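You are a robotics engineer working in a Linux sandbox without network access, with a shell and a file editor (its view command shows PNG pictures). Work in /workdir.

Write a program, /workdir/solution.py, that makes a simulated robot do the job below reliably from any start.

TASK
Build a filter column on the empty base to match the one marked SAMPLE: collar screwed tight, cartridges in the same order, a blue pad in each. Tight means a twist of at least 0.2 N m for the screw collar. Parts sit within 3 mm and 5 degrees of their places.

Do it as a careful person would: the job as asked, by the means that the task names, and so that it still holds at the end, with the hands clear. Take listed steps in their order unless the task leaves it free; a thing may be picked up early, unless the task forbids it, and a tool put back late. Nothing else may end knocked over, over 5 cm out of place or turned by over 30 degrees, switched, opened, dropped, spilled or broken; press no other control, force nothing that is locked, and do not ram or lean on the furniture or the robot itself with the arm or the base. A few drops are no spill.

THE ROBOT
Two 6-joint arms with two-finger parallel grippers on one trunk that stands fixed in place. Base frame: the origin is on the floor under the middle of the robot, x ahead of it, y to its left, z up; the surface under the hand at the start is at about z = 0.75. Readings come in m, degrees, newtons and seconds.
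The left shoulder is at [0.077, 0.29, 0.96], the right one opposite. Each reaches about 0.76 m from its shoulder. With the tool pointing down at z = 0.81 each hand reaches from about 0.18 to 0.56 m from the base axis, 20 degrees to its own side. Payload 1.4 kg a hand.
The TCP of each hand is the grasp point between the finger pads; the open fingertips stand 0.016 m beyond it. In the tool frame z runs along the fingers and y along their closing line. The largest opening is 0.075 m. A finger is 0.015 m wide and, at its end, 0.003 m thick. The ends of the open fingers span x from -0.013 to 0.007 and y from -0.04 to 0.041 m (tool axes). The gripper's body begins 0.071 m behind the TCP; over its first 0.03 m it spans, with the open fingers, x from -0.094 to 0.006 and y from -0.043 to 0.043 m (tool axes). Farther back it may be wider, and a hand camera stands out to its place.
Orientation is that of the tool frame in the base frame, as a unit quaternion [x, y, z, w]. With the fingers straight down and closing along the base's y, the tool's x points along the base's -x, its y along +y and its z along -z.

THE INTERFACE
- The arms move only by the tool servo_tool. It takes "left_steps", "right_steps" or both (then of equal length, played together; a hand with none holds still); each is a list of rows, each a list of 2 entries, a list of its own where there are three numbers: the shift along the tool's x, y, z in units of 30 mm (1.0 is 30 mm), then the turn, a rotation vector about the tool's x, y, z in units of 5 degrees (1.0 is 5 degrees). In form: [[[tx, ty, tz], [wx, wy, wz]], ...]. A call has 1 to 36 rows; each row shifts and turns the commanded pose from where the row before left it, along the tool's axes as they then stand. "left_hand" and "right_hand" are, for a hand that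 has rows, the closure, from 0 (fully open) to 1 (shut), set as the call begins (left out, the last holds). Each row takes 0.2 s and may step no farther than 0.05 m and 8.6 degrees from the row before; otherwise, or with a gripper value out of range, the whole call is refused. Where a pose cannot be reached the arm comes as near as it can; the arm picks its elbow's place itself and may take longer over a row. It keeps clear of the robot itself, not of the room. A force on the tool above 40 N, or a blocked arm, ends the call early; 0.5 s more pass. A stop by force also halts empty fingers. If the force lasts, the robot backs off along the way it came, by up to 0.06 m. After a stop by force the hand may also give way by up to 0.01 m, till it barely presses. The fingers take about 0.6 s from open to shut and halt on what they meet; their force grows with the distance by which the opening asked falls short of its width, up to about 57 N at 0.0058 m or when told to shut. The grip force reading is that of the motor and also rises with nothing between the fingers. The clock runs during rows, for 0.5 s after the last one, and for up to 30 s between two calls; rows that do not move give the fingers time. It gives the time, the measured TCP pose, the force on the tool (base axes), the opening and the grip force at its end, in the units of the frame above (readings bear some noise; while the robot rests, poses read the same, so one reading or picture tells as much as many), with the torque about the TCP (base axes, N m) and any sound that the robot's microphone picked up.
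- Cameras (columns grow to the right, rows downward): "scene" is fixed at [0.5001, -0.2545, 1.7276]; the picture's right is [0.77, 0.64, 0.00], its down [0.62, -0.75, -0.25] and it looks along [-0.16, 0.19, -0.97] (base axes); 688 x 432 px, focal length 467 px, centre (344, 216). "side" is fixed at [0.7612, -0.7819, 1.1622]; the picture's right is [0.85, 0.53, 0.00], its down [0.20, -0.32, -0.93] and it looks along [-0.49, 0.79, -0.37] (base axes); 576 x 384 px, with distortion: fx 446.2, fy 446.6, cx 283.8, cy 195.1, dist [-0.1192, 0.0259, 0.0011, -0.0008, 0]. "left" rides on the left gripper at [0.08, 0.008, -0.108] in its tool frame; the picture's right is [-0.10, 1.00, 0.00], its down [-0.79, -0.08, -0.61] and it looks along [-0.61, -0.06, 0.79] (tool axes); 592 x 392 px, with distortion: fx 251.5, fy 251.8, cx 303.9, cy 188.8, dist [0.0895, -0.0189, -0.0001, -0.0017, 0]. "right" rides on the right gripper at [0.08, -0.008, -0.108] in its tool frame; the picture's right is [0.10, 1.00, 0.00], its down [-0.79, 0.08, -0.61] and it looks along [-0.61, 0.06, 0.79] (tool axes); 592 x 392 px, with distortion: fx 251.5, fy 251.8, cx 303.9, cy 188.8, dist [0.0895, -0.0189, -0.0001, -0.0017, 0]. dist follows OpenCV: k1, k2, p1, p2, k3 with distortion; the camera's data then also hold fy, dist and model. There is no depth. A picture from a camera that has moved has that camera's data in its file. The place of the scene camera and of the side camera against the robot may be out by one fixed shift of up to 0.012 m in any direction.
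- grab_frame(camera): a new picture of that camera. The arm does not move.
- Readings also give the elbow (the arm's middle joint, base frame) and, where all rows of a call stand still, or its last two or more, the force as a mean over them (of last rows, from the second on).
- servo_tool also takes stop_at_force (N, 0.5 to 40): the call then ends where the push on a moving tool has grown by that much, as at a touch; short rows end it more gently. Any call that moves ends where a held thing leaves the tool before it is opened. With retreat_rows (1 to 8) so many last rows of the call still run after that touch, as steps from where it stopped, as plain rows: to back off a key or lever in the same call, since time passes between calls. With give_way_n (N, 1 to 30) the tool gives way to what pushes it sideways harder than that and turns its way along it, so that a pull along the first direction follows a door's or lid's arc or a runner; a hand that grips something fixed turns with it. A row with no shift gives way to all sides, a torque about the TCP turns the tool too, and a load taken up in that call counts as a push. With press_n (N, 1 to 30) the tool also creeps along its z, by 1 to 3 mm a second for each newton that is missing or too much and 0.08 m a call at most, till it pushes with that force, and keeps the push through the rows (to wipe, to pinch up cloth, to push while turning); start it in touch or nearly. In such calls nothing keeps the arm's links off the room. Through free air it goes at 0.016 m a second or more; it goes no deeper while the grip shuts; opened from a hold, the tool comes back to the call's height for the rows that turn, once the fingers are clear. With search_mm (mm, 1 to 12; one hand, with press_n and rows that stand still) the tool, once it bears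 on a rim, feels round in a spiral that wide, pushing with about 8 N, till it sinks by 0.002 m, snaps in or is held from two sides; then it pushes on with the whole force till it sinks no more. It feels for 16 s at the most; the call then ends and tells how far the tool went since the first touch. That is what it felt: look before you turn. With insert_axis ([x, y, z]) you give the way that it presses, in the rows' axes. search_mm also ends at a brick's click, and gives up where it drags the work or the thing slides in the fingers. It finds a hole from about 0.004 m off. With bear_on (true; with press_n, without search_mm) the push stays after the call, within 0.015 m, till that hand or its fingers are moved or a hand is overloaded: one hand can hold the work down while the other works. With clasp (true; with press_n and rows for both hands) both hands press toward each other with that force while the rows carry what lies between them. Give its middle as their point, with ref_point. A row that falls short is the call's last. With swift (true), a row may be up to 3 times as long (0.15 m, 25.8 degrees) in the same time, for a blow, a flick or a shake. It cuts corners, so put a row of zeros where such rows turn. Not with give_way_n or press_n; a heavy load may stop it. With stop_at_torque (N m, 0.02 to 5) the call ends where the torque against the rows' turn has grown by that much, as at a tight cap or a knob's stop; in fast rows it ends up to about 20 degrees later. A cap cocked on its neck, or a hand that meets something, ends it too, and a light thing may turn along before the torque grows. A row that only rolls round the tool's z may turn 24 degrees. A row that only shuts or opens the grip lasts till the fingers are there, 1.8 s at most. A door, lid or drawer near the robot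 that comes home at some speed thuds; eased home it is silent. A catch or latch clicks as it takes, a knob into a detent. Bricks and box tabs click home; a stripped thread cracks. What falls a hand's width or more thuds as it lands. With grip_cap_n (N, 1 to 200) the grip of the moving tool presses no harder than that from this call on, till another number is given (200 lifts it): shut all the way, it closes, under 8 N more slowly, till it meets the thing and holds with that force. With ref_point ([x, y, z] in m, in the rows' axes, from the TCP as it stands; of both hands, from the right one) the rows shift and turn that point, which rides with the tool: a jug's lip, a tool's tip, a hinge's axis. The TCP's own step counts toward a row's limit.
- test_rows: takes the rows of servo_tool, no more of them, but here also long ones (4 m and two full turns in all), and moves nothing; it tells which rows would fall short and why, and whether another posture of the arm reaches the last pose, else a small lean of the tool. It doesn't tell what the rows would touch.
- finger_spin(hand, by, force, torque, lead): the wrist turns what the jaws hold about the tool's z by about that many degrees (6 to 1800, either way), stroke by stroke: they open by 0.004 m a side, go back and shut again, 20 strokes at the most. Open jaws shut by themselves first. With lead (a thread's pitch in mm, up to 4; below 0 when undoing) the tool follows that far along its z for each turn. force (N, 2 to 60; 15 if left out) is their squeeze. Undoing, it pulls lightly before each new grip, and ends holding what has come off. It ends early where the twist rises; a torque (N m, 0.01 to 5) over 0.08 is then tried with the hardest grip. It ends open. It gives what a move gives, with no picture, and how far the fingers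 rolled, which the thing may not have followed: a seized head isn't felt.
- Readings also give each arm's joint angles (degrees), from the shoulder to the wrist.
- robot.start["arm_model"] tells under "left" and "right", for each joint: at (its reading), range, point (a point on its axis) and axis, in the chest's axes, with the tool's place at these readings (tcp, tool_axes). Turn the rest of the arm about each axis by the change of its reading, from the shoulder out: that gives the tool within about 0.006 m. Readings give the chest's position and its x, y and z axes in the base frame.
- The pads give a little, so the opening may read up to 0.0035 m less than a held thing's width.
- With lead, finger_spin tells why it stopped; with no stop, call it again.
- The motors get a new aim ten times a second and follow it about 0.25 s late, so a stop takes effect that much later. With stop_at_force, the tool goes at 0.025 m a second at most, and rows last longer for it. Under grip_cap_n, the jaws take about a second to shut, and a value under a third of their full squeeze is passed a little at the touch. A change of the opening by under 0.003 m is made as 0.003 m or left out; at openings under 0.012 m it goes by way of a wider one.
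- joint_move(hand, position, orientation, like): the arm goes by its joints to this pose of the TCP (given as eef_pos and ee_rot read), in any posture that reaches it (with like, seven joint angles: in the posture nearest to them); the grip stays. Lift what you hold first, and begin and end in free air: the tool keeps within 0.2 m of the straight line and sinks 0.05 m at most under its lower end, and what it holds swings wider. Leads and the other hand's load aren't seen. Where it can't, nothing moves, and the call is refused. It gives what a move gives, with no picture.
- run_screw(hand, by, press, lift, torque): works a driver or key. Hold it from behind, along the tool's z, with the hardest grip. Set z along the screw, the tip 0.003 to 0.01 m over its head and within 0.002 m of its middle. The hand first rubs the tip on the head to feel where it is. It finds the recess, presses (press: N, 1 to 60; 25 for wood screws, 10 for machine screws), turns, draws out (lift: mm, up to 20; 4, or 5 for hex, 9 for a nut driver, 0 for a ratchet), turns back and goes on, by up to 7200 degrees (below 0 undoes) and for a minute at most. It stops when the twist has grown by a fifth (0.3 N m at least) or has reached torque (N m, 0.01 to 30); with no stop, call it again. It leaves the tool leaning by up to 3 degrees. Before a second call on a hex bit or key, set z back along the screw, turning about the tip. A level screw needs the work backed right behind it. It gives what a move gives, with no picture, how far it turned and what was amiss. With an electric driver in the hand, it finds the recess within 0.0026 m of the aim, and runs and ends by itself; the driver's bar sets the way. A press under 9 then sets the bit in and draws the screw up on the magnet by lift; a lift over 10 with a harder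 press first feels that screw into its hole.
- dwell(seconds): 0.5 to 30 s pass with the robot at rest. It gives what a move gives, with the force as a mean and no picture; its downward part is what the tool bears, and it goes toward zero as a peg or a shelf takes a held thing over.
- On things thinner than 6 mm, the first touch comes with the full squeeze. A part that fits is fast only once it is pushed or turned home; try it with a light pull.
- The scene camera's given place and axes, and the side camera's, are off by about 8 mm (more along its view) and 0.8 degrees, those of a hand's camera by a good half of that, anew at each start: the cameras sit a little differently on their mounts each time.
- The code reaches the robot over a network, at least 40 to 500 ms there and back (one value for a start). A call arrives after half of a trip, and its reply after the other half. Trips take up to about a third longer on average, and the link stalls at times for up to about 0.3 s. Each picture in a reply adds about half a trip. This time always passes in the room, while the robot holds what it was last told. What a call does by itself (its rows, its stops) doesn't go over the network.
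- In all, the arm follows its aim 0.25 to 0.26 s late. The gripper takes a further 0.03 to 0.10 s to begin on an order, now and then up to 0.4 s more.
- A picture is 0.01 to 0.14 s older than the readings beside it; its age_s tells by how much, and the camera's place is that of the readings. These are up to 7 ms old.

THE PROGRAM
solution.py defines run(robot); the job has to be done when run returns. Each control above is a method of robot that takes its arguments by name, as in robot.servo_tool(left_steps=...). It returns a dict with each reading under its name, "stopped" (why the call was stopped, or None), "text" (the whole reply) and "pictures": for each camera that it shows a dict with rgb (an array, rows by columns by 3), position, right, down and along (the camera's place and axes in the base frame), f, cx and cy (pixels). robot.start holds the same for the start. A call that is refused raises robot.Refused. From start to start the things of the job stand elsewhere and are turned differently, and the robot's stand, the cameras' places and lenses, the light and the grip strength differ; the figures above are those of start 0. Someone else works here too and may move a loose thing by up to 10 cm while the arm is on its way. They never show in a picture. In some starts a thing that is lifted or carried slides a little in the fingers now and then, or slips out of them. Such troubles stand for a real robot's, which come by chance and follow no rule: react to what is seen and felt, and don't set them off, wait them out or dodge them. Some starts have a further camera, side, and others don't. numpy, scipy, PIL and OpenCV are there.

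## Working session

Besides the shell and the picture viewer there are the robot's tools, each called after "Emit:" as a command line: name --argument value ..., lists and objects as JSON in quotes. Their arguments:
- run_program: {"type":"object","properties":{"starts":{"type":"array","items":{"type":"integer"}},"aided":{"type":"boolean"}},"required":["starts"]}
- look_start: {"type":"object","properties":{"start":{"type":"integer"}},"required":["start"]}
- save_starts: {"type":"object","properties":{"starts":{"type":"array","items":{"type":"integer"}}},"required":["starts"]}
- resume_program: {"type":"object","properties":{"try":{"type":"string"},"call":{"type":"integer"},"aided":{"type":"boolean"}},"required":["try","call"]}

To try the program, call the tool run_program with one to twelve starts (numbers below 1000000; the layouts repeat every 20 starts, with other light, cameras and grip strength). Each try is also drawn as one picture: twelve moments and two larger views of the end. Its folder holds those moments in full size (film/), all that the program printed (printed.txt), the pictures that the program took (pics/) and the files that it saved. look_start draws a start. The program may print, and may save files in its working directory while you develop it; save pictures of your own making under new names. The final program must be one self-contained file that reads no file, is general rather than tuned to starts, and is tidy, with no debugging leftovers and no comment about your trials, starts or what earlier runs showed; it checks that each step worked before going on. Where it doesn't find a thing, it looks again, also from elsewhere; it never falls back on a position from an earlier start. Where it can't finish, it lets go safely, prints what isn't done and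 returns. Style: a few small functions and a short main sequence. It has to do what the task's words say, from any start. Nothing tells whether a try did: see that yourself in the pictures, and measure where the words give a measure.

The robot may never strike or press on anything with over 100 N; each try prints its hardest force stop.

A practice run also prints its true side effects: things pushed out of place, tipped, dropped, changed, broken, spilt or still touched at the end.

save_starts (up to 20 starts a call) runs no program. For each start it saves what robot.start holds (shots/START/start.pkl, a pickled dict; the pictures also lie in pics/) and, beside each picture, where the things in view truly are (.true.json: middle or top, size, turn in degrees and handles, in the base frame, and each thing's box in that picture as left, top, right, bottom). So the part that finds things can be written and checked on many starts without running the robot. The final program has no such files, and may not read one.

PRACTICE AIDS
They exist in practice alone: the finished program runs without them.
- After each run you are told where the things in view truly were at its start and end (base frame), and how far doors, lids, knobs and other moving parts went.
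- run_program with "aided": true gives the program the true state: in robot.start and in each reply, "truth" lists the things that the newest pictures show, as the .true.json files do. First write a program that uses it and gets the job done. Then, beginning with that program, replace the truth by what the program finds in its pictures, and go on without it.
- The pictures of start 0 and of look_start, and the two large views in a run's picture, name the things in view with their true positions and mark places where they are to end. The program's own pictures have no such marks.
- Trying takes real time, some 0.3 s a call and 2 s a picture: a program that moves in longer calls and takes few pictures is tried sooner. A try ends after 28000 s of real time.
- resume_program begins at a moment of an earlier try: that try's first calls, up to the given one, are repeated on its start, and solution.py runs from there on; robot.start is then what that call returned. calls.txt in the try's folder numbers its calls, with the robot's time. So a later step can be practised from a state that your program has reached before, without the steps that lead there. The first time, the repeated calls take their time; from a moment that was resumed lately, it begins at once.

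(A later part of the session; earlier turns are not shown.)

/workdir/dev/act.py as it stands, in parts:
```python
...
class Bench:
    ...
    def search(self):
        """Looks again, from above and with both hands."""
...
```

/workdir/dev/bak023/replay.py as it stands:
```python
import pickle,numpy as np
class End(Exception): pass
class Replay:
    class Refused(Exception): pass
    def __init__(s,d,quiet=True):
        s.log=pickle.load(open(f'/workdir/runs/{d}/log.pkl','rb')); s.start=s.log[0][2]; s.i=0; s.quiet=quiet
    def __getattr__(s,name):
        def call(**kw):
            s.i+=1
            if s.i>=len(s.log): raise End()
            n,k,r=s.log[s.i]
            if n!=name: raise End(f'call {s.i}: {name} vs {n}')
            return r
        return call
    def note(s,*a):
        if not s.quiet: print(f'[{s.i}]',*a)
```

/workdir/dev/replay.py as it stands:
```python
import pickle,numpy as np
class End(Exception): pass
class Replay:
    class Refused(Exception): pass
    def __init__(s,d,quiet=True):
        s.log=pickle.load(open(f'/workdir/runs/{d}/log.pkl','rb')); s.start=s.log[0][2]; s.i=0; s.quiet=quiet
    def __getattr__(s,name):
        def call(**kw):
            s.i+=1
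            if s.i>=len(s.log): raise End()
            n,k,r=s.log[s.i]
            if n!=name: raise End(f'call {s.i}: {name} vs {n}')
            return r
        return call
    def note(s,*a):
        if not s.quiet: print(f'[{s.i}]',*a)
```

```bash
cd /workdir/dev; cp ../solution.py tidy042.py; mkdir -p bak044; cp core.py fit.py find.py plan.py act.py job.py bak044/; ./mk.sh core.py fit.py find.py plan.py act.py harness.py job.py; ls /workdir/runs/044_start297/pics | sed -n '1,400p' | tr '\n' ' ' | cut -c1-3000; grep -n 'dbg' act.py job.py | cut -c1-220
```

```text
000_left.json 000_left.png 000_right.json 000_right.png 000_scene.json 000_scene.png 000_side.json 000_side.png 007_scene.json 007_scene.png 010_right.json 010_right.png 013_right.json 013_right.png 016_right.json 016_right.png 019_right.json 019_right.png 022_right.json 022_right.png 025_right.json 025_right.png 029_left.json 029_left.png 032_left.json 032_left.png 035_left.json 035_left.png 038_left.json 038_left.png 041_left.json 041_left.png 044_left.json 044_left.png 047_left.json 047_left.png 053_right.json 053_right.png 055_right.json 055_right.png 065_right.json 065_right.png 067_right.json 067_right.png 069_right.json 069_right.png 091_right.json 091_right.png 095_right.json 095_right.png 121_right.json 121_right.png 146_right.json 146_right.png 168_right.json 168_right.png 194_right.json 194_right.png 215_right.json 215_right.png 242_right.json 242_right.png 269_right.json 269_right.png 272_right.json 272_right.png 275_right.json 275_right.png 285_right.json 285_right.png 287_right.json 287_right.png 290_right.json 290_right.png 306_right.json 306_right.png 311_left.json 311_left.png 313_left.json 313_left.png 324_left.json 324_left.png 326_left.json 326_left.png 328_left.json 328_left.png 343_left.json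 343_left.png 347_right.json 347_right.png 351_left.json 351_left.png 354_right.json 354_right.png 364_scene.json 364_scene.png 366_right.json 366_right.png 368_right.json 368_right.png 370_right.json 370_right.png 372_right.json 372_right.png 374_right.json 374_right.png 377_right.json 377_right.png 380_left.json 380_left.png 382_left.json 382_left.png 384_left.json 384_left.png 386_left.json 386_left.png 389_left.json 389_left.png 391_left.json 391_left.png 394_right.json 394_right.png 397_left.json 397_left.png 401_right.json 401_right.png 403_right.json 403_right.png 416_right.json 416_right.png 418_right.json 418_right.png 421_left.json 421_left.png 424_right.json 424_right.png 434_scene.json 434_scene.png 436_right.json 436_right.png 438_right.json 438_right.png 440_right.json 440_right.png 442_right.json 442_right.png 444_right.json 444_right.png 446_right.json 446_right.png 450_left.json 450_left.png 452_left.json 452_left.png 454_left.json 454_left.png 456_left.json 456_left.png 458_left.json 458_left.png 460_left.json 460_left.png 463_right.json 463_right.png 467_left.json 467_left.png 470_right.json 470_right.png 472_right.json 472_right.png 481_scene.json 481_scene.png 483_right.json 483_right.png 485_right.json 485_right.png 487_right.json 487_right.png 489_right.json 489_right.png 491_right.json 491_right.png 493_right.json 493_right.png 496_left.json 496_left.png 499_left.json 499_left.png 501_left.json 501_left.png 503_left.json 503_left.png 505_left.json 505_left.png 507_left.json 507_left.png 510_right.json 510_right.png 513_left.json 513_left.png 517_right.json 517_right.png 519_right.json 519_right.png 528_scene.json 528_scene.png 530_right.json 530_right.png 532_right.json 532_right.png 534_right.json 534_right.png 53
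act.py:52:        keep(self, arm, view)  # dbg
act.py:72:        keep(self, None, view)  # dbg
act.py:94:                note(' track', thing.kind is SAMPLE, thing.position, new.position, here, new.score)  # dbg
act.py:136:        note_things(self)  # dbg
act.py:154:                note(' comb', spot)  # dbg
act.py:167:        note('sample', bands, score, (T[:3, 3] - bench.sample.position) * 1000)  # dbg
job.py:41:    first = score  # dbg
job.py:47:    note('  hold', kind.name, '%.1f' % (arm.gap * 1000), hold[:3, 3] * 1000, '%.2f %.2f' % (first, score), hold[:3, :3].T @ (arm.hold - hold)[:3, 3] * 1000, '%.1f' % (pitch_of(arm.hold) - pitch_of(hold)), np.ar
job.py:60:    note('   refind', view.located, '%.1f' % (error * 1000))  # dbg
job.py:83:    note(' confirm', kind.name, thing.colour, thing in bench.loose, [float(round(f[0][1], 2)) for f in fits], (T[:3, 3] - planned) * 1000)  # dbg
job.py:98:    note(' over', '%.2f' % score, (T[:3, 3] - thing.position) * 1000, offset(arm.T, over)[:3] * 1000)  # dbg
job.py:106:    note(' at', (apply(arm.T, hold[:3, 3]) - thing.position) * 1000, np.degrees(offset(arm.T, goal)[3:]))  # dbg
job.py:126:        note('  blocked', arm.gap)  # dbg
job.py:157:    note(' set down', place, yaw)  # dbg
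job.py:188:            note('clear behind', thing.kind.name, thing.position)  # dbg
job.py:217:        note('fetch', kind.name, colour, thing.position, arm.name, 'cost %.1f' % cost, 'yaw', yaw, 'pitch', pitch_of(hold).round(), relay, arm.reply['t'])  # dbg
job.py:241:    note('  top', top.kind.name, '%.2f' % score, (T[:3, 3] - top.position) * 1000)  # dbg
job.py:272:    note('  lean', -back * 1000)  # dbg
job.py:295:        note('  line', offset(arm.T, over)[:3] * 1000)  # dbg
job.py:301:            note('  wiggle', (apply(arm.T, arm.hold[:3, 3]) - mouth(bench)) * 1000)  # dbg
job.py:304:        note(' insert', (ahead * 1000, back * 1000), miss * 1000, 'depth %.1f' % (depth * 1000), np.degrees((arm.T @ arm.hold)[:2, 2]), arm.reply[arm.name + '_contact_force'])  # dbg
job.py:322:    note(' sits', kind.name, '%.2f %.2f' % (score, blue), view.located, askew, offset(T, place)[:3] * 1000, np.degrees(T[:2, 2]))  # dbg
job.py:341:        note('   blue', [(blueness(view, filling) > 0.08).mean() for view in views])  # dbg
job.py:432:        note('   turn', yaw, '%.2f %.2f' % (torques[-1], twists[-1]), (apply(arm.T, point) - np.r_[position[:2], TABLE]) * 1000, arm.reply[arm.name + '_contact_force'])  # dbg
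job.py:444:    note('tighten', arm.name, yaws, pitch_of(hold).round(), arm.reply['t'])  # dbg
job.py:450:        note('  stroke', '%.2f' % score, (collar[:3, 3] - bench.column.position) * 1000)  # dbg
job.py:506:            note('TROUBLE', trouble)  # dbg
job.py:524:        note('FAILURE', failure)  # dbg
job.py:528:    note('done', bench.arms[0].reply['t'])  # dbg
```

Emit:
run_program --starts '[295,297]'

```text
start 295: the program ran to its end; ended at 953 s after 629 calls; force stops 0; side effects: none; picture: runs/045_start295/film.png
truly, at the start (base frame, m): column base middle [0.639, -0.164, 0.778], turned 76.0 degrees; quartz cartridge middle [0.53, -0.238, 0.772], turned 93.0 degrees; strainer pad middle [0.402, 0.078, 0.754], turned -137.0 degrees; carbon cartridge middle [0.566, -0.309, 0.772], turned 45.0 degrees; strainer pad middle [0.668, -0.026, 0.754], turned 54.0 degrees; porcelain cartridge middle [0.484, -0.46, 0.772], turned -52.0 degrees; strainer pad middle [0.441, 0.201, 0.754], turned 85.0 degrees; granite cartridge middle [0.555, -0.437, 0.772], turned -16.0 degrees; strainer pad middle [0.588, -0.031, 0.754], turned 34.0 degrees; filling hopper middle [0.49, -0.129, 0.769], turned 22.0 degrees; dust cover middle [0.404, -0.304, 0.762], turned -119.0 degrees; screw collar middle [0.442, -0.033, 0.761], turned 26.0 degrees; sample column middle [0.513, 0.099, 0.88], turned -100.0 degrees
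truly, at the end (base frame, m): column base middle [0.639, -0.164, 0.778], turned 76.0 degrees; quartz cartridge middle [0.639, -0.164, 0.832], turned 112.0 degrees; strainer pad middle [0.639, -0.164, 0.876], turned -175.0 degrees; carbon cartridge middle [0.638, -0.164, 0.868], turned 54.0 degrees; strainer pad middle [0.637, -0.163, 0.948], turned 55.0 degrees; porcelain cartridge middle [0.638, -0.164, 0.904], turned -22.0 degrees; strainer pad middle [0.637, -0.163, 0.912], turned 65.0 degrees; granite cartridge middle [0.638, -0.164, 0.94], turned 15.0 degrees; strainer pad middle [0.639, -0.164, 0.84], turned 34.0 degrees; filling hopper middle [0.638, -0.164, 0.973], turned 12.0 degrees; dust cover middle [0.638, -0.163, 0.997], turned -69.0 degrees; screw collar middle [0.639, -0.164, 0.807], turned -171.0 degrees
truly, parts that move: lamp button slides from 0 (shut) to 3 (open) mm: -0 at the start, -0 to -0 on the way, -0 at the end; lamp head turns from 0 (shut) to 45 (open) degrees: -0 at the start, -0 to -0 on the way, -0 at the end
The column is built.

start 297: the program ran to its end; ended at 1197 s after 629 calls; force stops 0; side effects: none; picture: runs/045_start297/film.png
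truly, at the start (base frame, m): column base middle [0.577, -0.07, 0.778], turned -87.0 degrees; quartz cartridge middle [0.485, -0.326, 0.772], turned -132.0 degrees; strainer pad middle [0.487, 0.155, 0.754], turned -123.0 degrees; carbon cartridge middle [0.481, -0.097, 0.772], turned -77.0 degrees; strainer pad middle [0.42, 0.096, 0.754], turned -90.0 degrees; porcelain cartridge middle [0.518, -0.253, 0.772], turned 3.0 degrees; strainer pad middle [0.413, -0.052, 0.754], turned -53.0 degrees; granite cartridge middle [0.487, -0.17, 0.772], turned 28.0 degrees; strainer pad middle [0.47, 0.24, 0.754], turned -104.0 degrees; filling hopper middle [0.624, 0.07, 0.769], turned -175.0 degrees; dust cover middle [0.593, -0.174, 0.762], turned -84.0 degrees; screw collar middle [0.529, 0.041, 0.761], turned 39.0 degrees; sample column middle [0.595, 0.205, 0.88], turned -90.0 degrees
truly, at the end (base frame, m): column base middle [0.576, -0.07, 0.778], turned -88.0 degrees; quartz cartridge middle [0.576, -0.069, 0.832], turned -122.0 degrees; strainer pad middle [0.576, -0.069, 0.948], turned -152.0 degrees; carbon cartridge middle [0.576, -0.069, 0.868], turned -119.0 degrees; strainer pad middle [0.576, -0.069, 0.912], turned -121.0 degrees; porcelain cartridge middle [0.577, -0.069, 0.904], turned 11.0 degrees; strainer pad middle [0.576, -0.07, 0.876], turned -61.0 degrees; granite cartridge middle [0.577, -0.068, 0.94], turned 28.0 degrees; strainer pad middle [0.575, -0.069, 0.84], turned -124.0 degrees; filling hopper middle [0.577, -0.068, 0.973], turned 175.0 degrees; dust cover middle [0.577, -0.068, 0.997], turned -75.0 degrees; screw collar middle [0.576, -0.07, 0.807], turned -159.0 degrees
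truly, parts that move: lamp button slides from 0 (shut) to 3 (open) mm: -0 at the start, -0 to -0 on the way, -0 at the end; lamp head turns from 0 (shut) to 45 (open) degrees: -0 at the start, -0 to -0 on the way, -0 at the end
The column is built.
```

```bash
cd /workdir/dev; cat > m44.py <<'E'
import sys,cv2,numpy as np,glob
run=sys.argv[1]; out=sys.argv[2]; ids=sys.argv[3:]
ims=[]
for i in ids:
    f=glob.glob(f'/workdir/runs/{run}/pics/{int(i):03d}_*.png')[0]
    im=cv2.imread(f); im=cv2.resize(im,(592,392)) if im.shape[1]!=592 else im
    cv2.putText(im,f.split('/')[-1],(5,20),0,0.6,(0,255,255),2); ims.append(im)
while len(ims)%3: ims.append(ims[0]*0)
cv2.imwrite(out,np.vstack([np.hstack(ims[i:i+3]) for i in range(0,len(ims),3)]))
E
python m44.py 044_start297 /tmp/a.png 287 290 306 326 328 343 347 351 354; sed -n '284,356p' ../runs/044_start297/calls.txt | tr '\n' ';'; echo; ls ../runs/044_start295/pics | grep png | tr '\n' ' ' | sed 's/.png//g' | cut -c600-2200
```

```text
284 560.4 s grab_frame;285 562.9 s servo_tool;286 563.3 s grab_frame;287 565.0 s servo_tool;288 566.2 s servo_tool;289 567.6 s servo_tool;290 568.9 s servo_tool;291 570.2 s servo_tool;292 571.7 s servo_tool;293 573.0 s servo_tool;294 574.2 s servo_tool;295 575.5 s servo_tool;296 576.9 s servo_tool;297 580.0 s servo_tool;298 581.6 s servo_tool;299 584.5 s servo_tool;300 584.9 s grab_frame;301 593.9 s servo_tool;302 595.2 s servo_tool;303 602.1 s servo_tool;304 602.5 s grab_frame;305 610.0 s servo_tool;306 617.6 s servo_tool;307 618.0 s grab_frame;308 626.1 s servo_tool;309 633.0 s servo_tool;310 633.4 s grab_frame;311 635.1 s servo_tool;312 636.6 s servo_tool;313 639.9 s servo_tool;314 641.0 s joint_move;315 642.3 s servo_tool;316 643.8 s servo_tool;317 644.9 s joint_move;318 651.9 s servo_tool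;319 652.2 s grab_frame;320 657.5 s servo_tool;321 657.9 s grab_frame;322 663.1 s servo_tool;323 663.4 s grab_frame;324 670.4 s servo_tool;325 670.8 s grab_frame;326 675.8 s servo_tool;327 676.1 s grab_frame;328 681.7 s servo_tool;329 682.0 s grab_frame;330 688.7 s servo_tool;331 689.0 s grab_frame;332 697.5 s servo_tool;333 701.6 s servo_tool;334 702.0 s grab_frame;335 707.0 s servo_tool;336 707.4 s grab_frame;337 714.2 s servo_tool;338 714.6 s grab_frame;339 719.5 s servo_tool;340 719.9 s grab_frame;341 725.3 s servo_tool;342 725.7 s grab_frame;343 732.4 s servo_tool;344 732.7 s grab_frame;345 741.0 s servo_tool;346 747.9 s servo_tool;347 748.3 s grab_frame;348 755.7 s servo_tool;349 763.2 s servo_tool;350 763.7 s grab_frame;351 771.7 s servo_tool;352 778.6 s servo_tool;353 779.0 s grab_frame;354 782.8 s servo_tool;355 783.2 s grab_frame;356 786.9 s servo_tool;
ight 486_right 501_right 505_right 507_right 521_right 524_right 526_right 539_right 541_right 543_right 560_right 564_right 566_right 580_right 582_right 584_scene 589_right 611_scene 613_right 615_right 617_right 619_right 621_right 623_right 626_left 629_left 631_left 633_left 635_scene 637_right 639_right 641_right 643_right 645_right 647_right 650_left 652_left 655_left 657_left 660_right 662_right 664_right 666_right 669_left 671_left 674_right 677_right 679_right 681_right 684_left 686_left 688_scene 690_right 692_right 694_right 696_right 698_right 700_right 703_left 705_left 707_left 710_left 713_right 715_right 717_right 719_right 722_left 724_left 727_right 729_right 731_right 733_right 737_left 739_left 741_scene 743_right 745_right 747_right 749_right 751_right 753_right 756_left 758_left 760_left 762_left 766_right 768_right 770_right 772_right 775_left 777_left 780_right 782_right 784_right 786_right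 789_left 791_left 
```

View /tmp/a.png

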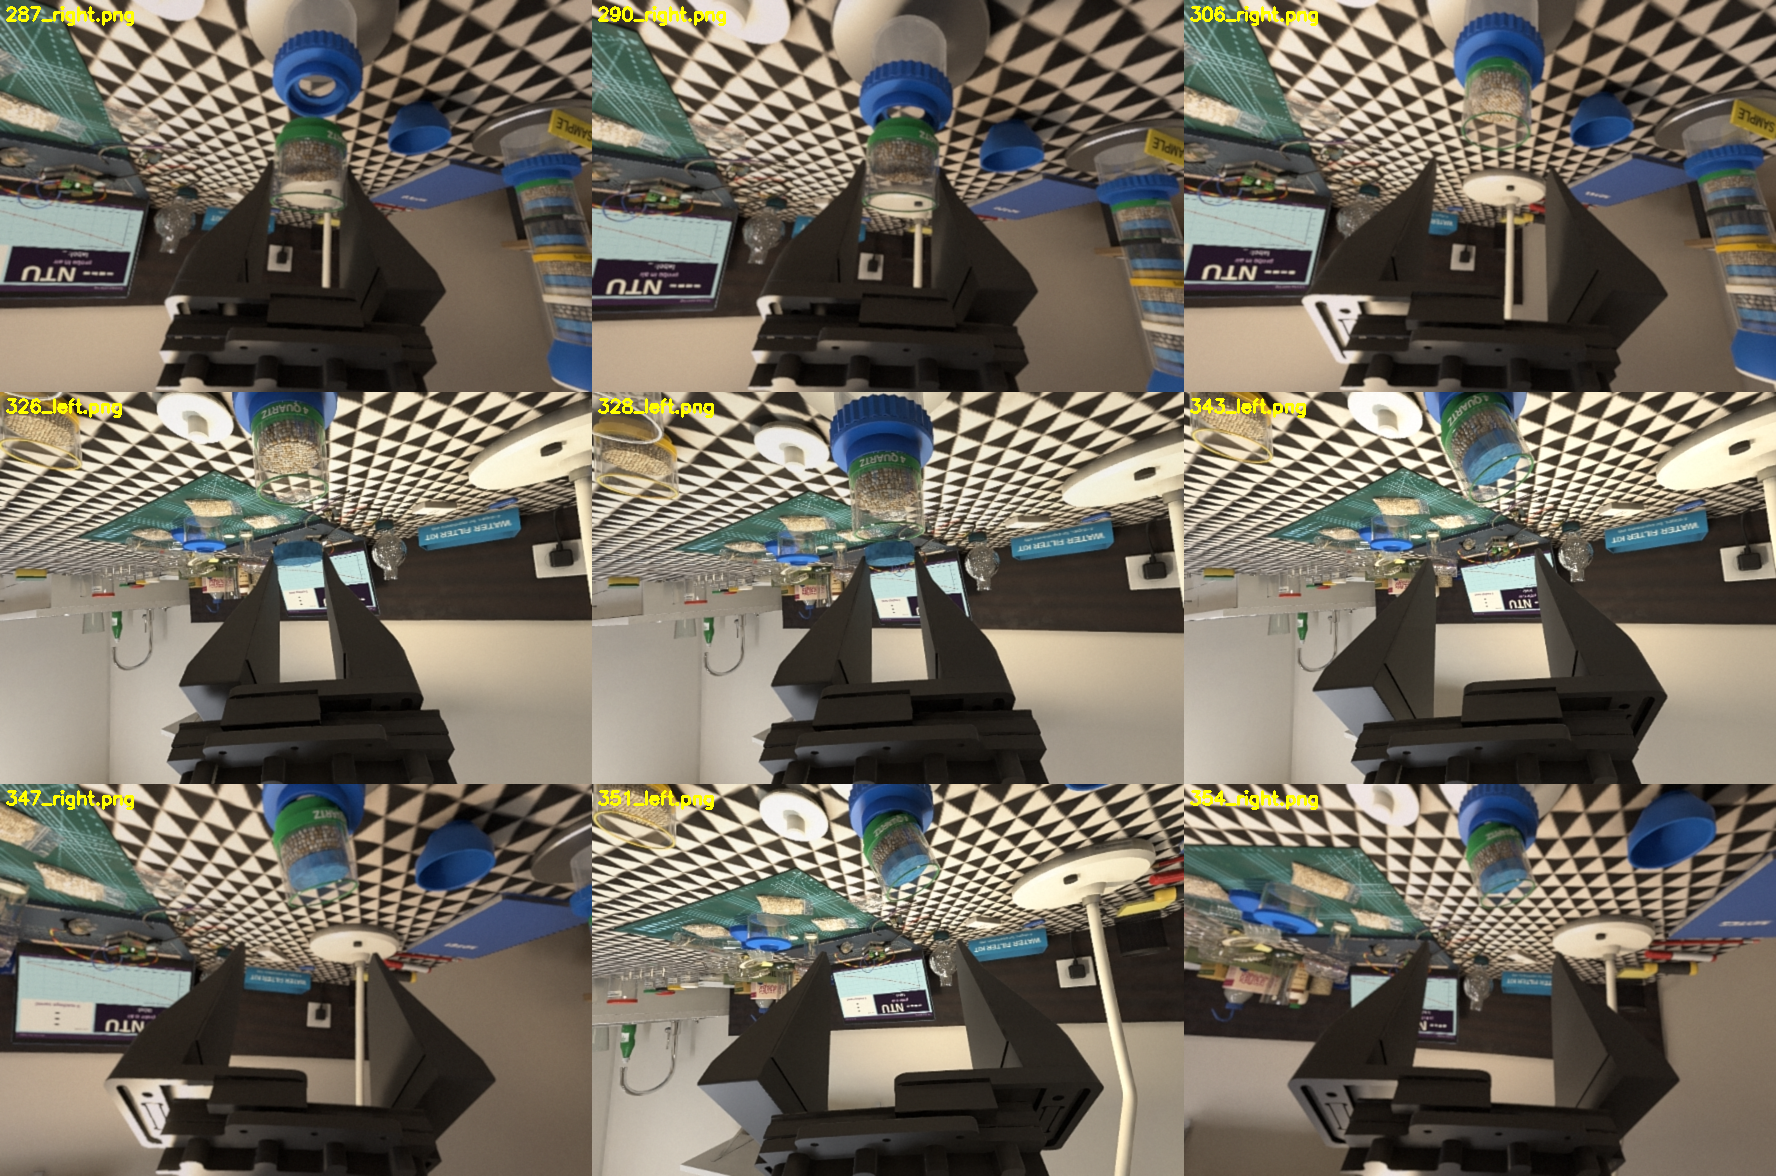

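```bash
cd /workdir/dev; python m44.py 044_start295 /tmp/a.png 560 564 566 580 582 584 589 611 613; grep -n 'grab_frame' ../runs/044_start295/calls.txt | awk -F'[: ]' '$3>740 && $3<880' | tr '\n' ';'; echo;  awk '$2>790 && $2<870' ../runs/044_start295/calls.txt | tr '\n' ';'
```

```text
492:492 748.1 s grab_frame;494:494 752.9 s grab_frame;496:496 754.9 s grab_frame;513:513 773.9 s grab_frame;516:516 779.4 s grab_frame;518:518 782.7 s grab_frame;532:532 801.6 s grab_frame;534:534 806.0 s grab_frame;536:536 812.8 s grab_frame;541:541 831.0 s grab_frame;562:562 861.1 s grab_frame;564:564 866.3 s grab_frame;566:566 870.9 s grab_frame;568:568 877.3 s grab_frame;
525 791.1 s servo_tool;526 792.1 s servo_tool;527 793.3 s servo_tool;528 794.2 s servo_tool;529 795.2 s servo_tool;530 798.8 s servo_tool;531 801.5 s servo_tool;532 801.6 s grab_frame;533 806.0 s servo_tool;534 806.0 s grab_frame;535 812.8 s servo_tool;536 812.8 s grab_frame;537 815.2 s servo_tool;538 818.2 s servo_tool;539 818.9 s joint_move;540 831.0 s servo_tool;541 831.0 s grab_frame;542 834.1 s servo_tool;543 835.1 s servo_tool;544 836.3 s servo_tool;545 837.5 s servo_tool;546 838.4 s servo_tool;547 839.4 s servo_tool;548 840.4 s servo_tool;549 841.3 s servo_tool;550 842.3 s servo_tool;551 843.3 s servo_tool;552 844.2 s servo_tool;553 845.2 s servo_tool;554 846.2 s servo_tool;555 848.1 s servo_tool;556 849.5 s servo_tool;557 852.0 s servo_tool;558 853.0 s servo_tool;559 854.1 s servo_tool;560 854.9 s joint_move;561 861.1 s servo_tool;562 861.1 s grab_frame;563 866.2 s servo_tool;564 866.3 s grab_frame;
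```

View /tmp/a.png

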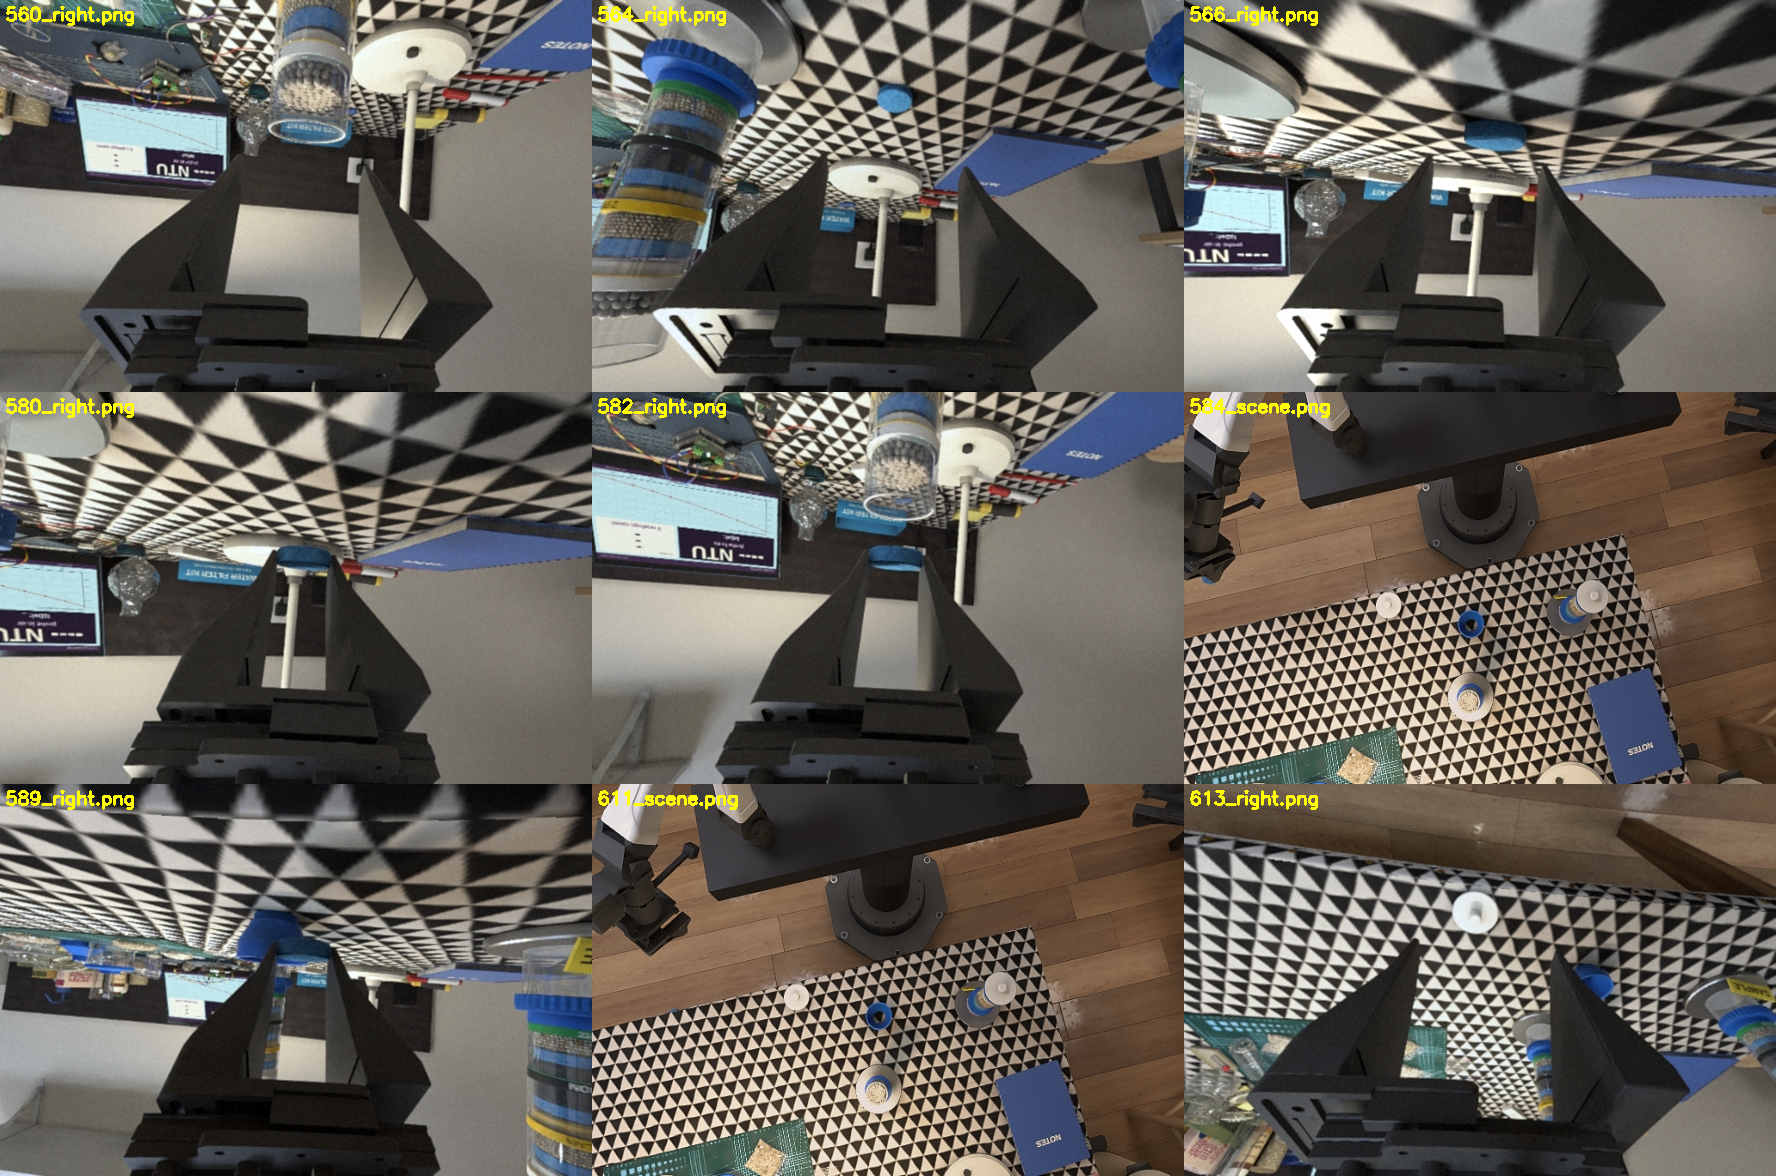

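```bash
cd /workdir; cat > solution.py <<'E'
import numpy as np
def show(r, tag):
    print(tag, r.get('t'), r.get('left_eef_pos'), r.get('left_finger_gap'), r.get('left_finger_force'), r.get('left_contact_force'))
    for t in r.get('truth') or []:
        if isinstance(t, dict) and any(k in t.get('name','') for k in ('quartz','pad','collar')) and (t.get('middle') or [0,0,0])[2] > 0.79: print('   ', t)
def run(robot):
    show(robot.start, 'start')
    for c in ('left', 'side', 'scene'):
        try: r = robot.grab_frame(camera=c)
        except robot.Refused: continue
    show(r, 'pic')
    z = [[[0,0,0],[0,0,0]]]
    gap = robot.start['left_finger_gap']
    r = robot.servo_tool(left_steps=z*6, left_hand=1-max(gap+0.0035, 0.034)/0.075, grip_cap_n=2); show(r, 'eased')
    for c in ('left', 'side'):
        try: r = robot.grab_frame(camera=c)
        except robot.Refused: continue
    show(r, 'pic')
    r = robot.servo_tool(left_steps=z*3, left_hand=0.2, grip_cap_n=8); show(r, 'open')
    for c in ('left', 'side'):
        try: r = robot.grab_frame(camera=c)
        except robot.Refused: continue
    show(r, 'pic')
E
grep -n 'fetch pad' runs/045_start295/notes.txt; tail -75 runs/045_start295/notes.txt | head -45 | cut -c1-200; echo; grep -A22 -m1 'fetch pad' runs/045_start297/notes.txt | cut -c1-200
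```

```text
190:[267] fetch pad None [ 0.59 -0.04  0.75] right cost 1.4 yaw 10 pitch 40.0 False 407.5
253:[348] fetch pad None [0.4  0.08 0.75] right cost 1.5 yaw 50 pitch 40.0 False 522.6
317:[432] fetch pad None [0.44 0.2  0.75] right cost 2.5 yaw 40 pitch 45.0 False 652.6
377:[507] fetch pad None [ 0.67 -0.03  0.75] right cost 3.7 yaw 10 pitch 50.0 False 769.7
[537]    d 6.6 0.6 0.0 0.97 8
[538]    d 6.4 0.4 0.0 1.47 8
[539]    d 3.8 0.2 0.0 1.47 8
[540]    d 2.9 0.1 0.0 1.56 8
[541]    d 2.1 0.1 -0.3 1.66 8
[542]    d -2.1 1.3 -0.2 1.38 8
[542]  insert (0.5, 1.2) [ 0.23  1.36 -2.15] depth -0.8 [1.42 0.14] [-5.2, -0.9, 0.2]
[547]   look False 1 [0. 0. 0.]
[547]  sits pad 1.74 0.18 False False [ 1.64  1.74 -0.6 ] [1.38 0.3 ]
[547] fetch hopper None [ 0.49 -0.13  0.75] right cost 2.5 yaw 20 pitch 50.0 False 823.0
[550]  confirm hopper None True [0.97, 2.18] [-0.83 -0.04  0.  ]
[552]    refind True 0.0
[552]  over 2.16 [1.14 0.3  0.  ] [-5.14 -0.52 -5.  ]
[554]    d 17.0 0.2 0.0 0.88 1
[555]    d 13.6 0.2 0.0 1.13 1
[556]    d 10.0 0.9 0.0 1.19 1
[557]    d 5.8 0.9 0.0 1.18 1
[558]    d 4.3 0.8 0.0 1.32 1
[559]    d 2.0 0.3 0.2 1.32 1
[560]    d -1.0 0.7 0.2 1.13 1
[560]  at [-0.94  0.36 -1.05] [-0.34  0.61  0.41]
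[563]   hold hopper 57.3 [23.88 -0.62 26.56] 2.19 2.25 [-0.16 -0.03  0.1 ] 1.1 [-0.68]
[565]   look False 5 [ 0. -0.  0.]
[565]   hold hopper 57.3 [23.91 -0.65 26.37] 1.97 1.97 [ 0.   -0.    0.85] 0.0 
[565]    refind False 0.4
[565]   top cartridge 1.16 [0.75 0.28 0.  ]
[566]   line [-1.11 -0.82 -6.6 ]
[567]   look False 5 [0. 0. 0.]
[567]   hold hopper 57.3 [23.25 -0.65 25.83] 1.84 1.84 [-0.    0.    0.21] 0.0 
[567]    refind False 1.2
[567]   top cartridge 1.14 [ 0.21 -0.38  0.  ]
[567]   lean [ 0.45  0.16 -0.  ]
[572]    d 7.4 0.6 0.0 -1.12 5
[574]    d 2.6 0.8 0.0 0.86 6
[575]    d -0.1 1.7 -0.4 1.27 6
[576]    d -2.4 1.0 -0.3 1.27 6
[577]    d -4.4 1.6 -0.7 1.36 6
[578]    d -6.4 1.2 -0.4 1.32 6
[579]    d -7.9 1.6 -0.6 1.34 6
[579]  insert (0.5, 1.2) [-0.9   1.34 -7.86] depth 7.5 [2.23 0.34] [-8.4, -2.9, -1.9]
[584]   look False 5 [0. 0. 0.]
[584]  sits hopper 2.34 0.37 False False [ 1.2   0.41 -1.73] [1.08 1.83]
[584] fetch cover None [ 0.4  -0.31  0.75] right cost 7.3 yaw -40 pitch 55.0 False 878.7
[587]  confirm cover None True [1.47] [-0.63  0.18  0.  ]
[589]    refind True 0.3

[257] fetch pad None [0.48 0.24 0.75] left cost 4.6 yaw -10 pitch 50.0 False 122.2
[261]  confirm pad None True [2.32] [-0.45 -0.02  0.  ]
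[263]    refind True -0.4
[263]  over 2.06 [ 2.02 -0.22  0.  ] [-3.65 -0.36 -3.58]
[266]    d 16.6 0.8 0.0 0.88 2
[267]    d 12.1 1.1 0.0 0.92 2
[268]    d 7.4 1.2 0.0 0.88 2
[269]    d 4.2 1.0 0.0 0.91 2
[270]    d 1.5 0.8 0.1 0.93 2
[271]    d -0.5 1.2 0.0 0.93 2
[271]  at [-1.2  -0.65 -0.49] [0.48 0.53 0.14]
[274]   hold pad 29.1 [ 7.34  0.   19.12] 2.28 2.31 [-0.21  0.14  0.23] -0.2 [0.14]
[276]   hold pad 29.1 [ 7.3   0.14 18.81] 2.38 2.38 [0.   0.   0.11] 0.0 
[276]    refind True -1.4
[276]   top cartridge 1.25 [ 1.08 -0.99  0.  ]
[277]   line [-1.51  1.08 -5.32]
[278]   hold pad 29.1 [ 7.22  0.14 18.74] 2.10 2.10 [ 0.   -0.    0.04] 0.0 
[278]    refind True -0.8
[278]   top cartridge 1.03 [-0.28 -0.06  0.  ]
[278]   lean [ 0.8  -1.06 -0.  ]
[282]    d 10.4 0.3 0.0 1.1 4
[283]    d 8.8 0.4 0.0 1.6 4
[284]    d 5.4 0.3 0.0 1.69 4
```

Emit:
resume_program --try "044_start297" --call 296 --aided true

```text
start 297: the program ran to its end; ended at 586 s after 9 calls; force stops 0; side effects: none; picture: runs/046_start297/film.png
truly, at the start (base frame, m): column base middle [0.577, -0.07, 0.778], turned -87.0 degrees; quartz cartridge middle [0.485, -0.326, 0.772], turned -132.0 degrees; strainer pad middle [0.487, 0.155, 0.754], turned -123.0 degrees; carbon cartridge middle [0.481, -0.097, 0.772], turned -77.0 degrees; strainer pad middle [0.42, 0.096, 0.754], turned -90.0 degrees; porcelain cartridge middle [0.518, -0.253, 0.772], turned 3.0 degrees; strainer pad middle [0.413, -0.052, 0.754], turned -53.0 degrees; granite cartridge middle [0.487, -0.17, 0.772], turned 28.0 degrees; strainer pad middle [0.47, 0.24, 0.754], turned -104.0 degrees; filling hopper middle [0.624, 0.07, 0.769], turned -175.0 degrees; dust cover middle [0.593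, -0.174, 0.762], turned -84.0 degrees; screw collar middle [0.529, 0.041, 0.761], turned 39.0 degrees; sample column middle [0.595, 0.205, 0.88], turned -90.0 degrees
truly, at the end (base frame, m): column base middle [0.577, -0.07, 0.778], turned -88.0 degrees; quartz cartridge middle [0.577, -0.07, 0.832], turned -120.0 degrees; strainer pad middle [0.487, 0.155, 0.754], turned -123.0 degrees; carbon cartridge middle [0.481, -0.097, 0.772], turned -77.0 degrees; strainer pad middle [0.42, 0.096, 0.754], turned -90.0 degrees; porcelain cartridge middle [0.518, -0.253, 0.772], turned 3.0 degrees; strainer pad middle [0.413, -0.052, 0.754], turned -53.0 degrees; granite cartridge middle [0.487, -0.17, 0.772], turned 28.0 degrees; strainer pad middle [0.578, -0.07, 0.84], turned -123.0 degrees; filling hopper middle [0.624, 0.07, 0.769], turned -175.0 degrees; dust cover middle [0.593, -0.174, 0.762], turned -84.0 degrees; screw collar middle [0.577, -0.07, 0.807], turned -159.0 degrees; sample column middle [0.595, 0.205, 0.88], turned -90.0 degrees; small bag middle [0.8, -0.217, 0.753], turned -94.0 degrees; three-pin jumper connector middle [0.862, -0.137, 0.751], turned 91.0 degrees; lamp button middle [0.845, 0.085, 0.776], slid to -0.0 (shut 0.0, open 0.003)
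truly, parts that move: lamp button slides from 0 (shut) to 3 (open) mm: -0 at the start, -0 to -0 on the way, -0 at the end
start 576.9 [0.5742, -0.0652, 0.8679] 0.027 7.2 [-4.0, 3.7, -0.6]
pic None None None None None
eased 581.7 [0.5742, -0.0668, 0.8692] 0.0338 0.1 [-1.0, 0.4, -0.5]
pic None None None None None
open 584.6 [0.5737, -0.0674, 0.8692] 0.0598 0.1 [5.1, -3.5, 1.2]
pic None None None None None
```

```bash
cd /workdir/dev; ls ../runs/046_start297/pics | grep png | tr '\n' ' '; cat > /tmp/z.py <<'E'
import cv2,glob,numpy as np
fs=sorted(glob.glob('/workdir/runs/046_start297/pics/*_left.png'))[-3:]
a=[cv2.resize(cv2.imread(f)[40:240,200:400][::-1,::-1],None,fx=2.5,fy=2.5,interpolation=cv2.INTER_CUBIC) for f in fs]
fs=sorted(glob.glob('/workdir/runs/046_start297/pics/*_side.png'))[-3:]
print(fs)
cv2.imwrite('/tmp/a.png',np.hstack(a))
E
python /tmp/z.py; grep -A40 -m1 'fetch pad' ../runs/045_start297/notes.txt | tail -19 | cut -c1-200; sed -n 108,135p job.py; sed -n 285,312p job.py
```

```text
340_left.png 341_side.png 342_scene.png 344_left.png 345_side.png 347_left.png 348_side.png ['/workdir/runs/046_start297/pics/341_side.png', '/workdir/runs/046_start297/pics/345_side.png', '/workdir/runs/046_start297/pics/348_side.png']
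[284]    d 5.4 0.3 0.0 1.69 4
[285]    d 1.3 0.4 -0.0 1.55 4
[286]    d 0.2 0.3 0.1 1.57 4
[286]  insert (0.5, 1.2) [ 0.46 -0.01  0.2 ] depth -0.6 [ 0.66 -0.47] [-3.4, 2.1, 2.8]
[291]  sits pad 1.83 0.15 True False [ 0.54 -0.33 -1.59] [ 0.77 -1.06]
[291] fetch cartridge black [ 0.49 -0.09  0.75] right cost 2.1 yaw 60 pitch 40.0 False 510.9
[296]    band [ 0.49 -0.09  0.75] [0.3  0.02 0.  ] black
[296]  confirm cartridge black True [0.88] [-1.63  1.46  0.  ]
[298]    refind True 0.0
[298]  over 0.97 [ 0.11 -0.59  0.  ] [-1.87 -0.19 -2.72]
[302]    d 10.5 0.5 0.0 0.97 3
[303]    d 6.1 1.1 0.0 1.09 3
[304]    d 2.5 1.0 -0.0 1.04 3
[305]    d -0.3 1.0 0.1 0.99 3
[305]  at [-0.96  0.56 -0.27] [-0.15  0.27  0.23]
[308]   hold cartridge 41.1 [19.55  1.24 25.36] 0.93 0.98 [ 0.42 -0.27 -0.57] 0.5 [0.97]
[310]   hold cartridge 41.0 [19.59  0.97 26.06] 0.84 0.84 [-0.    0.    0.71] 0.0 
[310]    refind True 0.4
[310]   top cartridge 1.20 [-1.54  0.75  0.  ]
    arm.held, arm.hold = thing, squared(np.linalg.inv(arm.T) @ thing.T)
    arm.hold[1, 3] = arm.middle
    bench.loose = [other for other in bench.loose if other is not thing]
    arm.follow(arm.line(raised(arm.T, 0.05)))
    look_at_hold(bench, arm, fresh=True)


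def let_go(arm):
    """Opens the fingers, gently at first, and rises from between them. Fingertips that are caught in a cartridge's mouth rise first."""
    kind = arm.held.kind
    arm.relax()
    for _ in range(5):
        arm.grip(max(arm.gap + 0.0035, kind.width - 0.001), 2)
        if arm.gap > kind.width - 0.0025:
            arm.grip(opening_for(kind), 8)
            arm.held = None
            arm.follow(arm.line(raised(arm.T, 0.045)))
            return
        note('  blocked', arm.gap)  # dbg
        arm.grip(0, kind.squeeze)
        arm.lift(0.003 if in_fingers(arm) else 0.015, FINGERTIP)
    raise Trouble("the fingers do not open")


def headings(bench, arm, position):
    """How awkward each yaw is for standing the held part at position."""
    around_it = [thing for thing in bench.things if apart(thing.position, position) > 0.001]
    return stance_costs(arm, [arm.hold], position, opening_for(arm.held.kind), around_it, (0, 0.04))[0]
    arm.press(arm.through(spiral(goal, 0.012)), arm.hold[:3, 3], 4)
    arm.press([arm.q] * 3, arm.hold[:3, 3], 0)


def insert(bench, arm):
    """Lowers the held part into the column's mouth. A pad enters only so far that the fingertips stay outside."""
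    kind, yaw = arm.held.kind, hover(bench, arm)
    for ahead, back in AIMS:
        over = tool_at(arm.hold, mouth(bench) + 0.014 * UP, yaw)
        arm.follow(arm.line(over, 0.005))
        note('  line', offset(arm.T, over)[:3] * 1000)  # dbg
        if not find_top(bench, arm, look_at_hold(bench, arm), 0.001):
            raise Trouble("the column is not where it was")
        depth = apply(np.linalg.inv(arm.hold), FINGERTIP)[2] - 0.0025 if kind is PAD else kind.sink - 0.0005
        goal = tool_at(arm.hold, plumbed(bench, 0 if kind is PAD else back) + turn(np.radians([0, 0, yaw])) @ [ahead, 0, 0], yaw)
        if arm.descend(goal, arm.hold[:3, 3], depth) > -0.003 and kind is COLLAR:
            note('  wiggle', (apply(arm.T, arm.hold[:3, 3]) - mouth(bench)) * 1000)  # dbg
            wiggle(arm, goal)
        miss = apply(arm.T, arm.hold[:3, 3]) - mouth(bench)
        note(' insert', (ahead * 1000, back * 1000), miss * 1000, 'depth %.1f' % (depth * 1000), np.degrees((arm.T @ arm.hold)[:2, 2]), arm.reply[arm.name + '_contact_force'])  # dbg
        if miss[2] < (0.001 if kind is PAD else 0.0025) - depth and np.hypot(*miss[:2]) < (0.0025 if kind is PAD else 0.008):
            return
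    raise Trouble(f"the {kind.name} does not go in")


def blueness(view, points):
    return tint_of(sample(view.rgb, view.project(points)) / 200)[:, 1]
```

View /tmp/a.png

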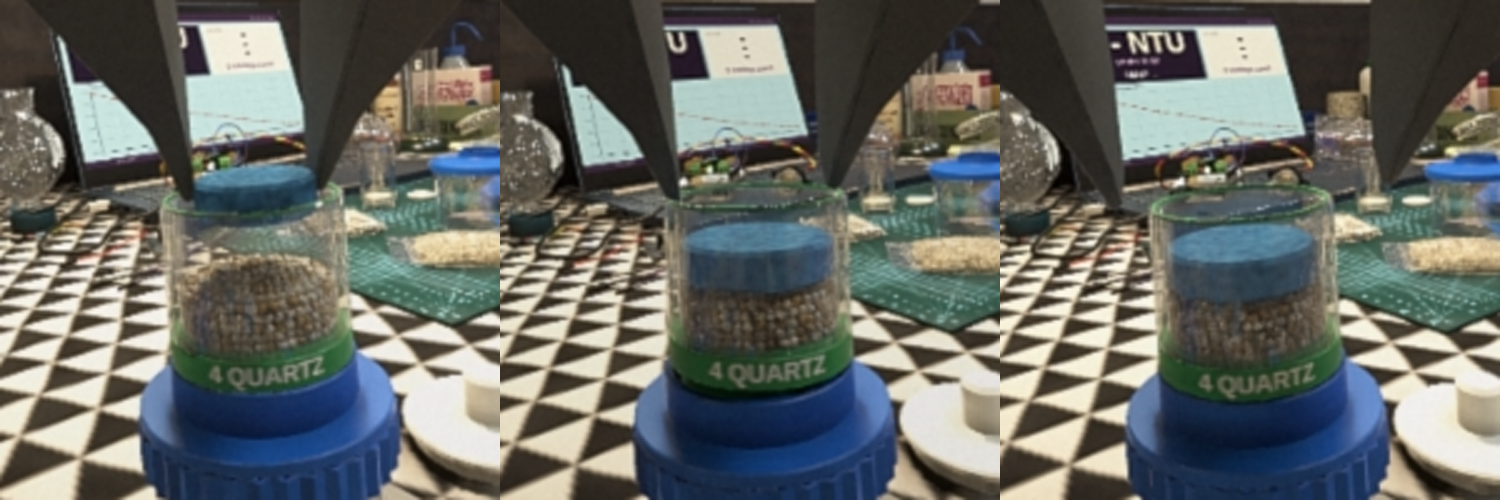

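```bash
cd /workdir/dev; cat rp.py; cat t_257.py | head -40; cat > an13.py <<'E'
import glob,re,numpy as np
R=[]
for f in sorted(glob.glob('/workdir/runs/04[0135]_*/notes.txt'))+sorted(glob.glob('/workdir/runs/03[6-9]_*/notes.txt')):
    kind=None
    for l in open(f):
        m=re.search(r'fetch (\w+) .* (left|right) cost .* pitch ([\d.]+)',l)
        if m: kind,hand,pitch=m.group(1),m.group(2),float(m.group(3))
        m=re.search(r'hold pad ([\d.]+)',l)
        if m: gap=float(m.group(1))
        m=re.search(r'insert (?:\(.*?\)|\S+) \[(.*?)\] depth (\S+)',l)
        if m and kind=='pad':
            v=np.array(m.group(1).split(),float); d=float(m.group(2)); R.append((pitch,d,v[2],v[2]+d+2.5,np.hypot(*v[:2]),gap))
R=np.array(R); print(len(R))
np.set_printoptions(precision=1,suppress=True)
for n,c in zip('pitch depth padz tipz lateral gap'.split(),R.T): print(n,np.percentile(c,[0,1,5,25,50,75,95,99,100]))
for p in np.unique(R[:,0]): s=R[R[:,0]==p]; print(p,len(s),s[:,1].mean().round(1),np.percentile(s[:,3],[0,5,50,95]))
E
python an13.py
```

```text
"""replays a run's own solution.py offline with a hook on Arm.send; saves moves.pkl"""
import sys,pickle,numpy as np
from replay import *
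run=sys.argv[1]; src=open(f'/workdir/runs/{run}/solution.py').read(); G={}; exec(src,G)
G['note']=lambda *a:None; G['keep']=lambda *a:None; G['note_things']=lambda *a:None
M=[]; send=G['Arm'].send
def hook(a,aims,opening=None,**o):
    import inspect
    r0,a0=a.reading.copy(),a.aim.copy(); s=send(a,aims,opening,**o)
    M.append(dict(i=a.robot.i,hand=a.name,who=[f.function for f in inspect.stack()[1:5]],aims=np.array(aims),r0=r0,a0=a0,r=a.reading.copy(),tau=a.weight_torque(a.reading),held=a.held and a.held.kind.name,J=a.jacobian_at(np.zeros(3),a.q))); return s
G['Arm'].send=hook
G['print']=lambda *a:None
try: G['experiment'](Replay(run))
except Exception as e: print(repr(e))
pickle.dump(M,open(f'/workdir/runs/{run}/moves.pkl','wb'))
from ov import *
V=views('039_start257'); K=[k for k in V if k['hand'] is None]
v=K[1]['v']; c=Chart(v); items=[]
for kind in (SAMPLE,column_of(0)):
    cand=sorted(c.candidates(kind),key=lambda e:-e[0])[:5]
    print([(round(float(s),2),t.position[:2].round(3).tolist()) for s,t in cand])
    items+=[(kind,t.T,col) for (s,t),col in zip(cand[:2],((255,0,0),(0,255,0))) if kind is SAMPLE]
u=v.project(np.array([[0.57,0.08,0.8]]))[0].astype(int)
sheet([draw(v,items,(u[0]-110,u[0]+130,max(0,u[1]-110),u[1]+90),4)])
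220
pitch [15. 15. 20. 30. 40. 45. 50. 50. 50.]
depth [-4.  -3.9 -3.3 -2.4 -1.7 -0.9  0.5  1.8  2.5]
padz [-6.5 -5.3 -3.1 -0.3  1.1  1.9  2.9  4.   4.6]
tipz [-4.8 -2.6 -1.5  1.   2.   2.7  3.1  3.1  3.1]
lateral [0.  0.1 0.2 0.4 0.7 1.  1.4 2.1 2.5]
gap [26.2 26.7 27.4 28.4 29.  29.2 30.  30.3 30.7]
15.0 5 -1.3 [-1.8 -1.2  1.1  1.8]
20.0 16 -1.8 [-2.6 -2.2  1.9  3.1]
25.0 18 -2.0 [-0.3 -0.3  1.8  3.1]
30.0 31 -1.4 [-1.1  0.4  2.4  3. ]
35.0 37 -1.9 [-3.1 -0.7  1.9  3. ]
40.0 47 -1.2 [-4.8 -2.1  1.6  3. ]
45.0 54 -1.6 [-2.1 -1.   2.2  3. ]
50.0 12 -1.6 [-2.  -1.7  1.7  2.8]
```

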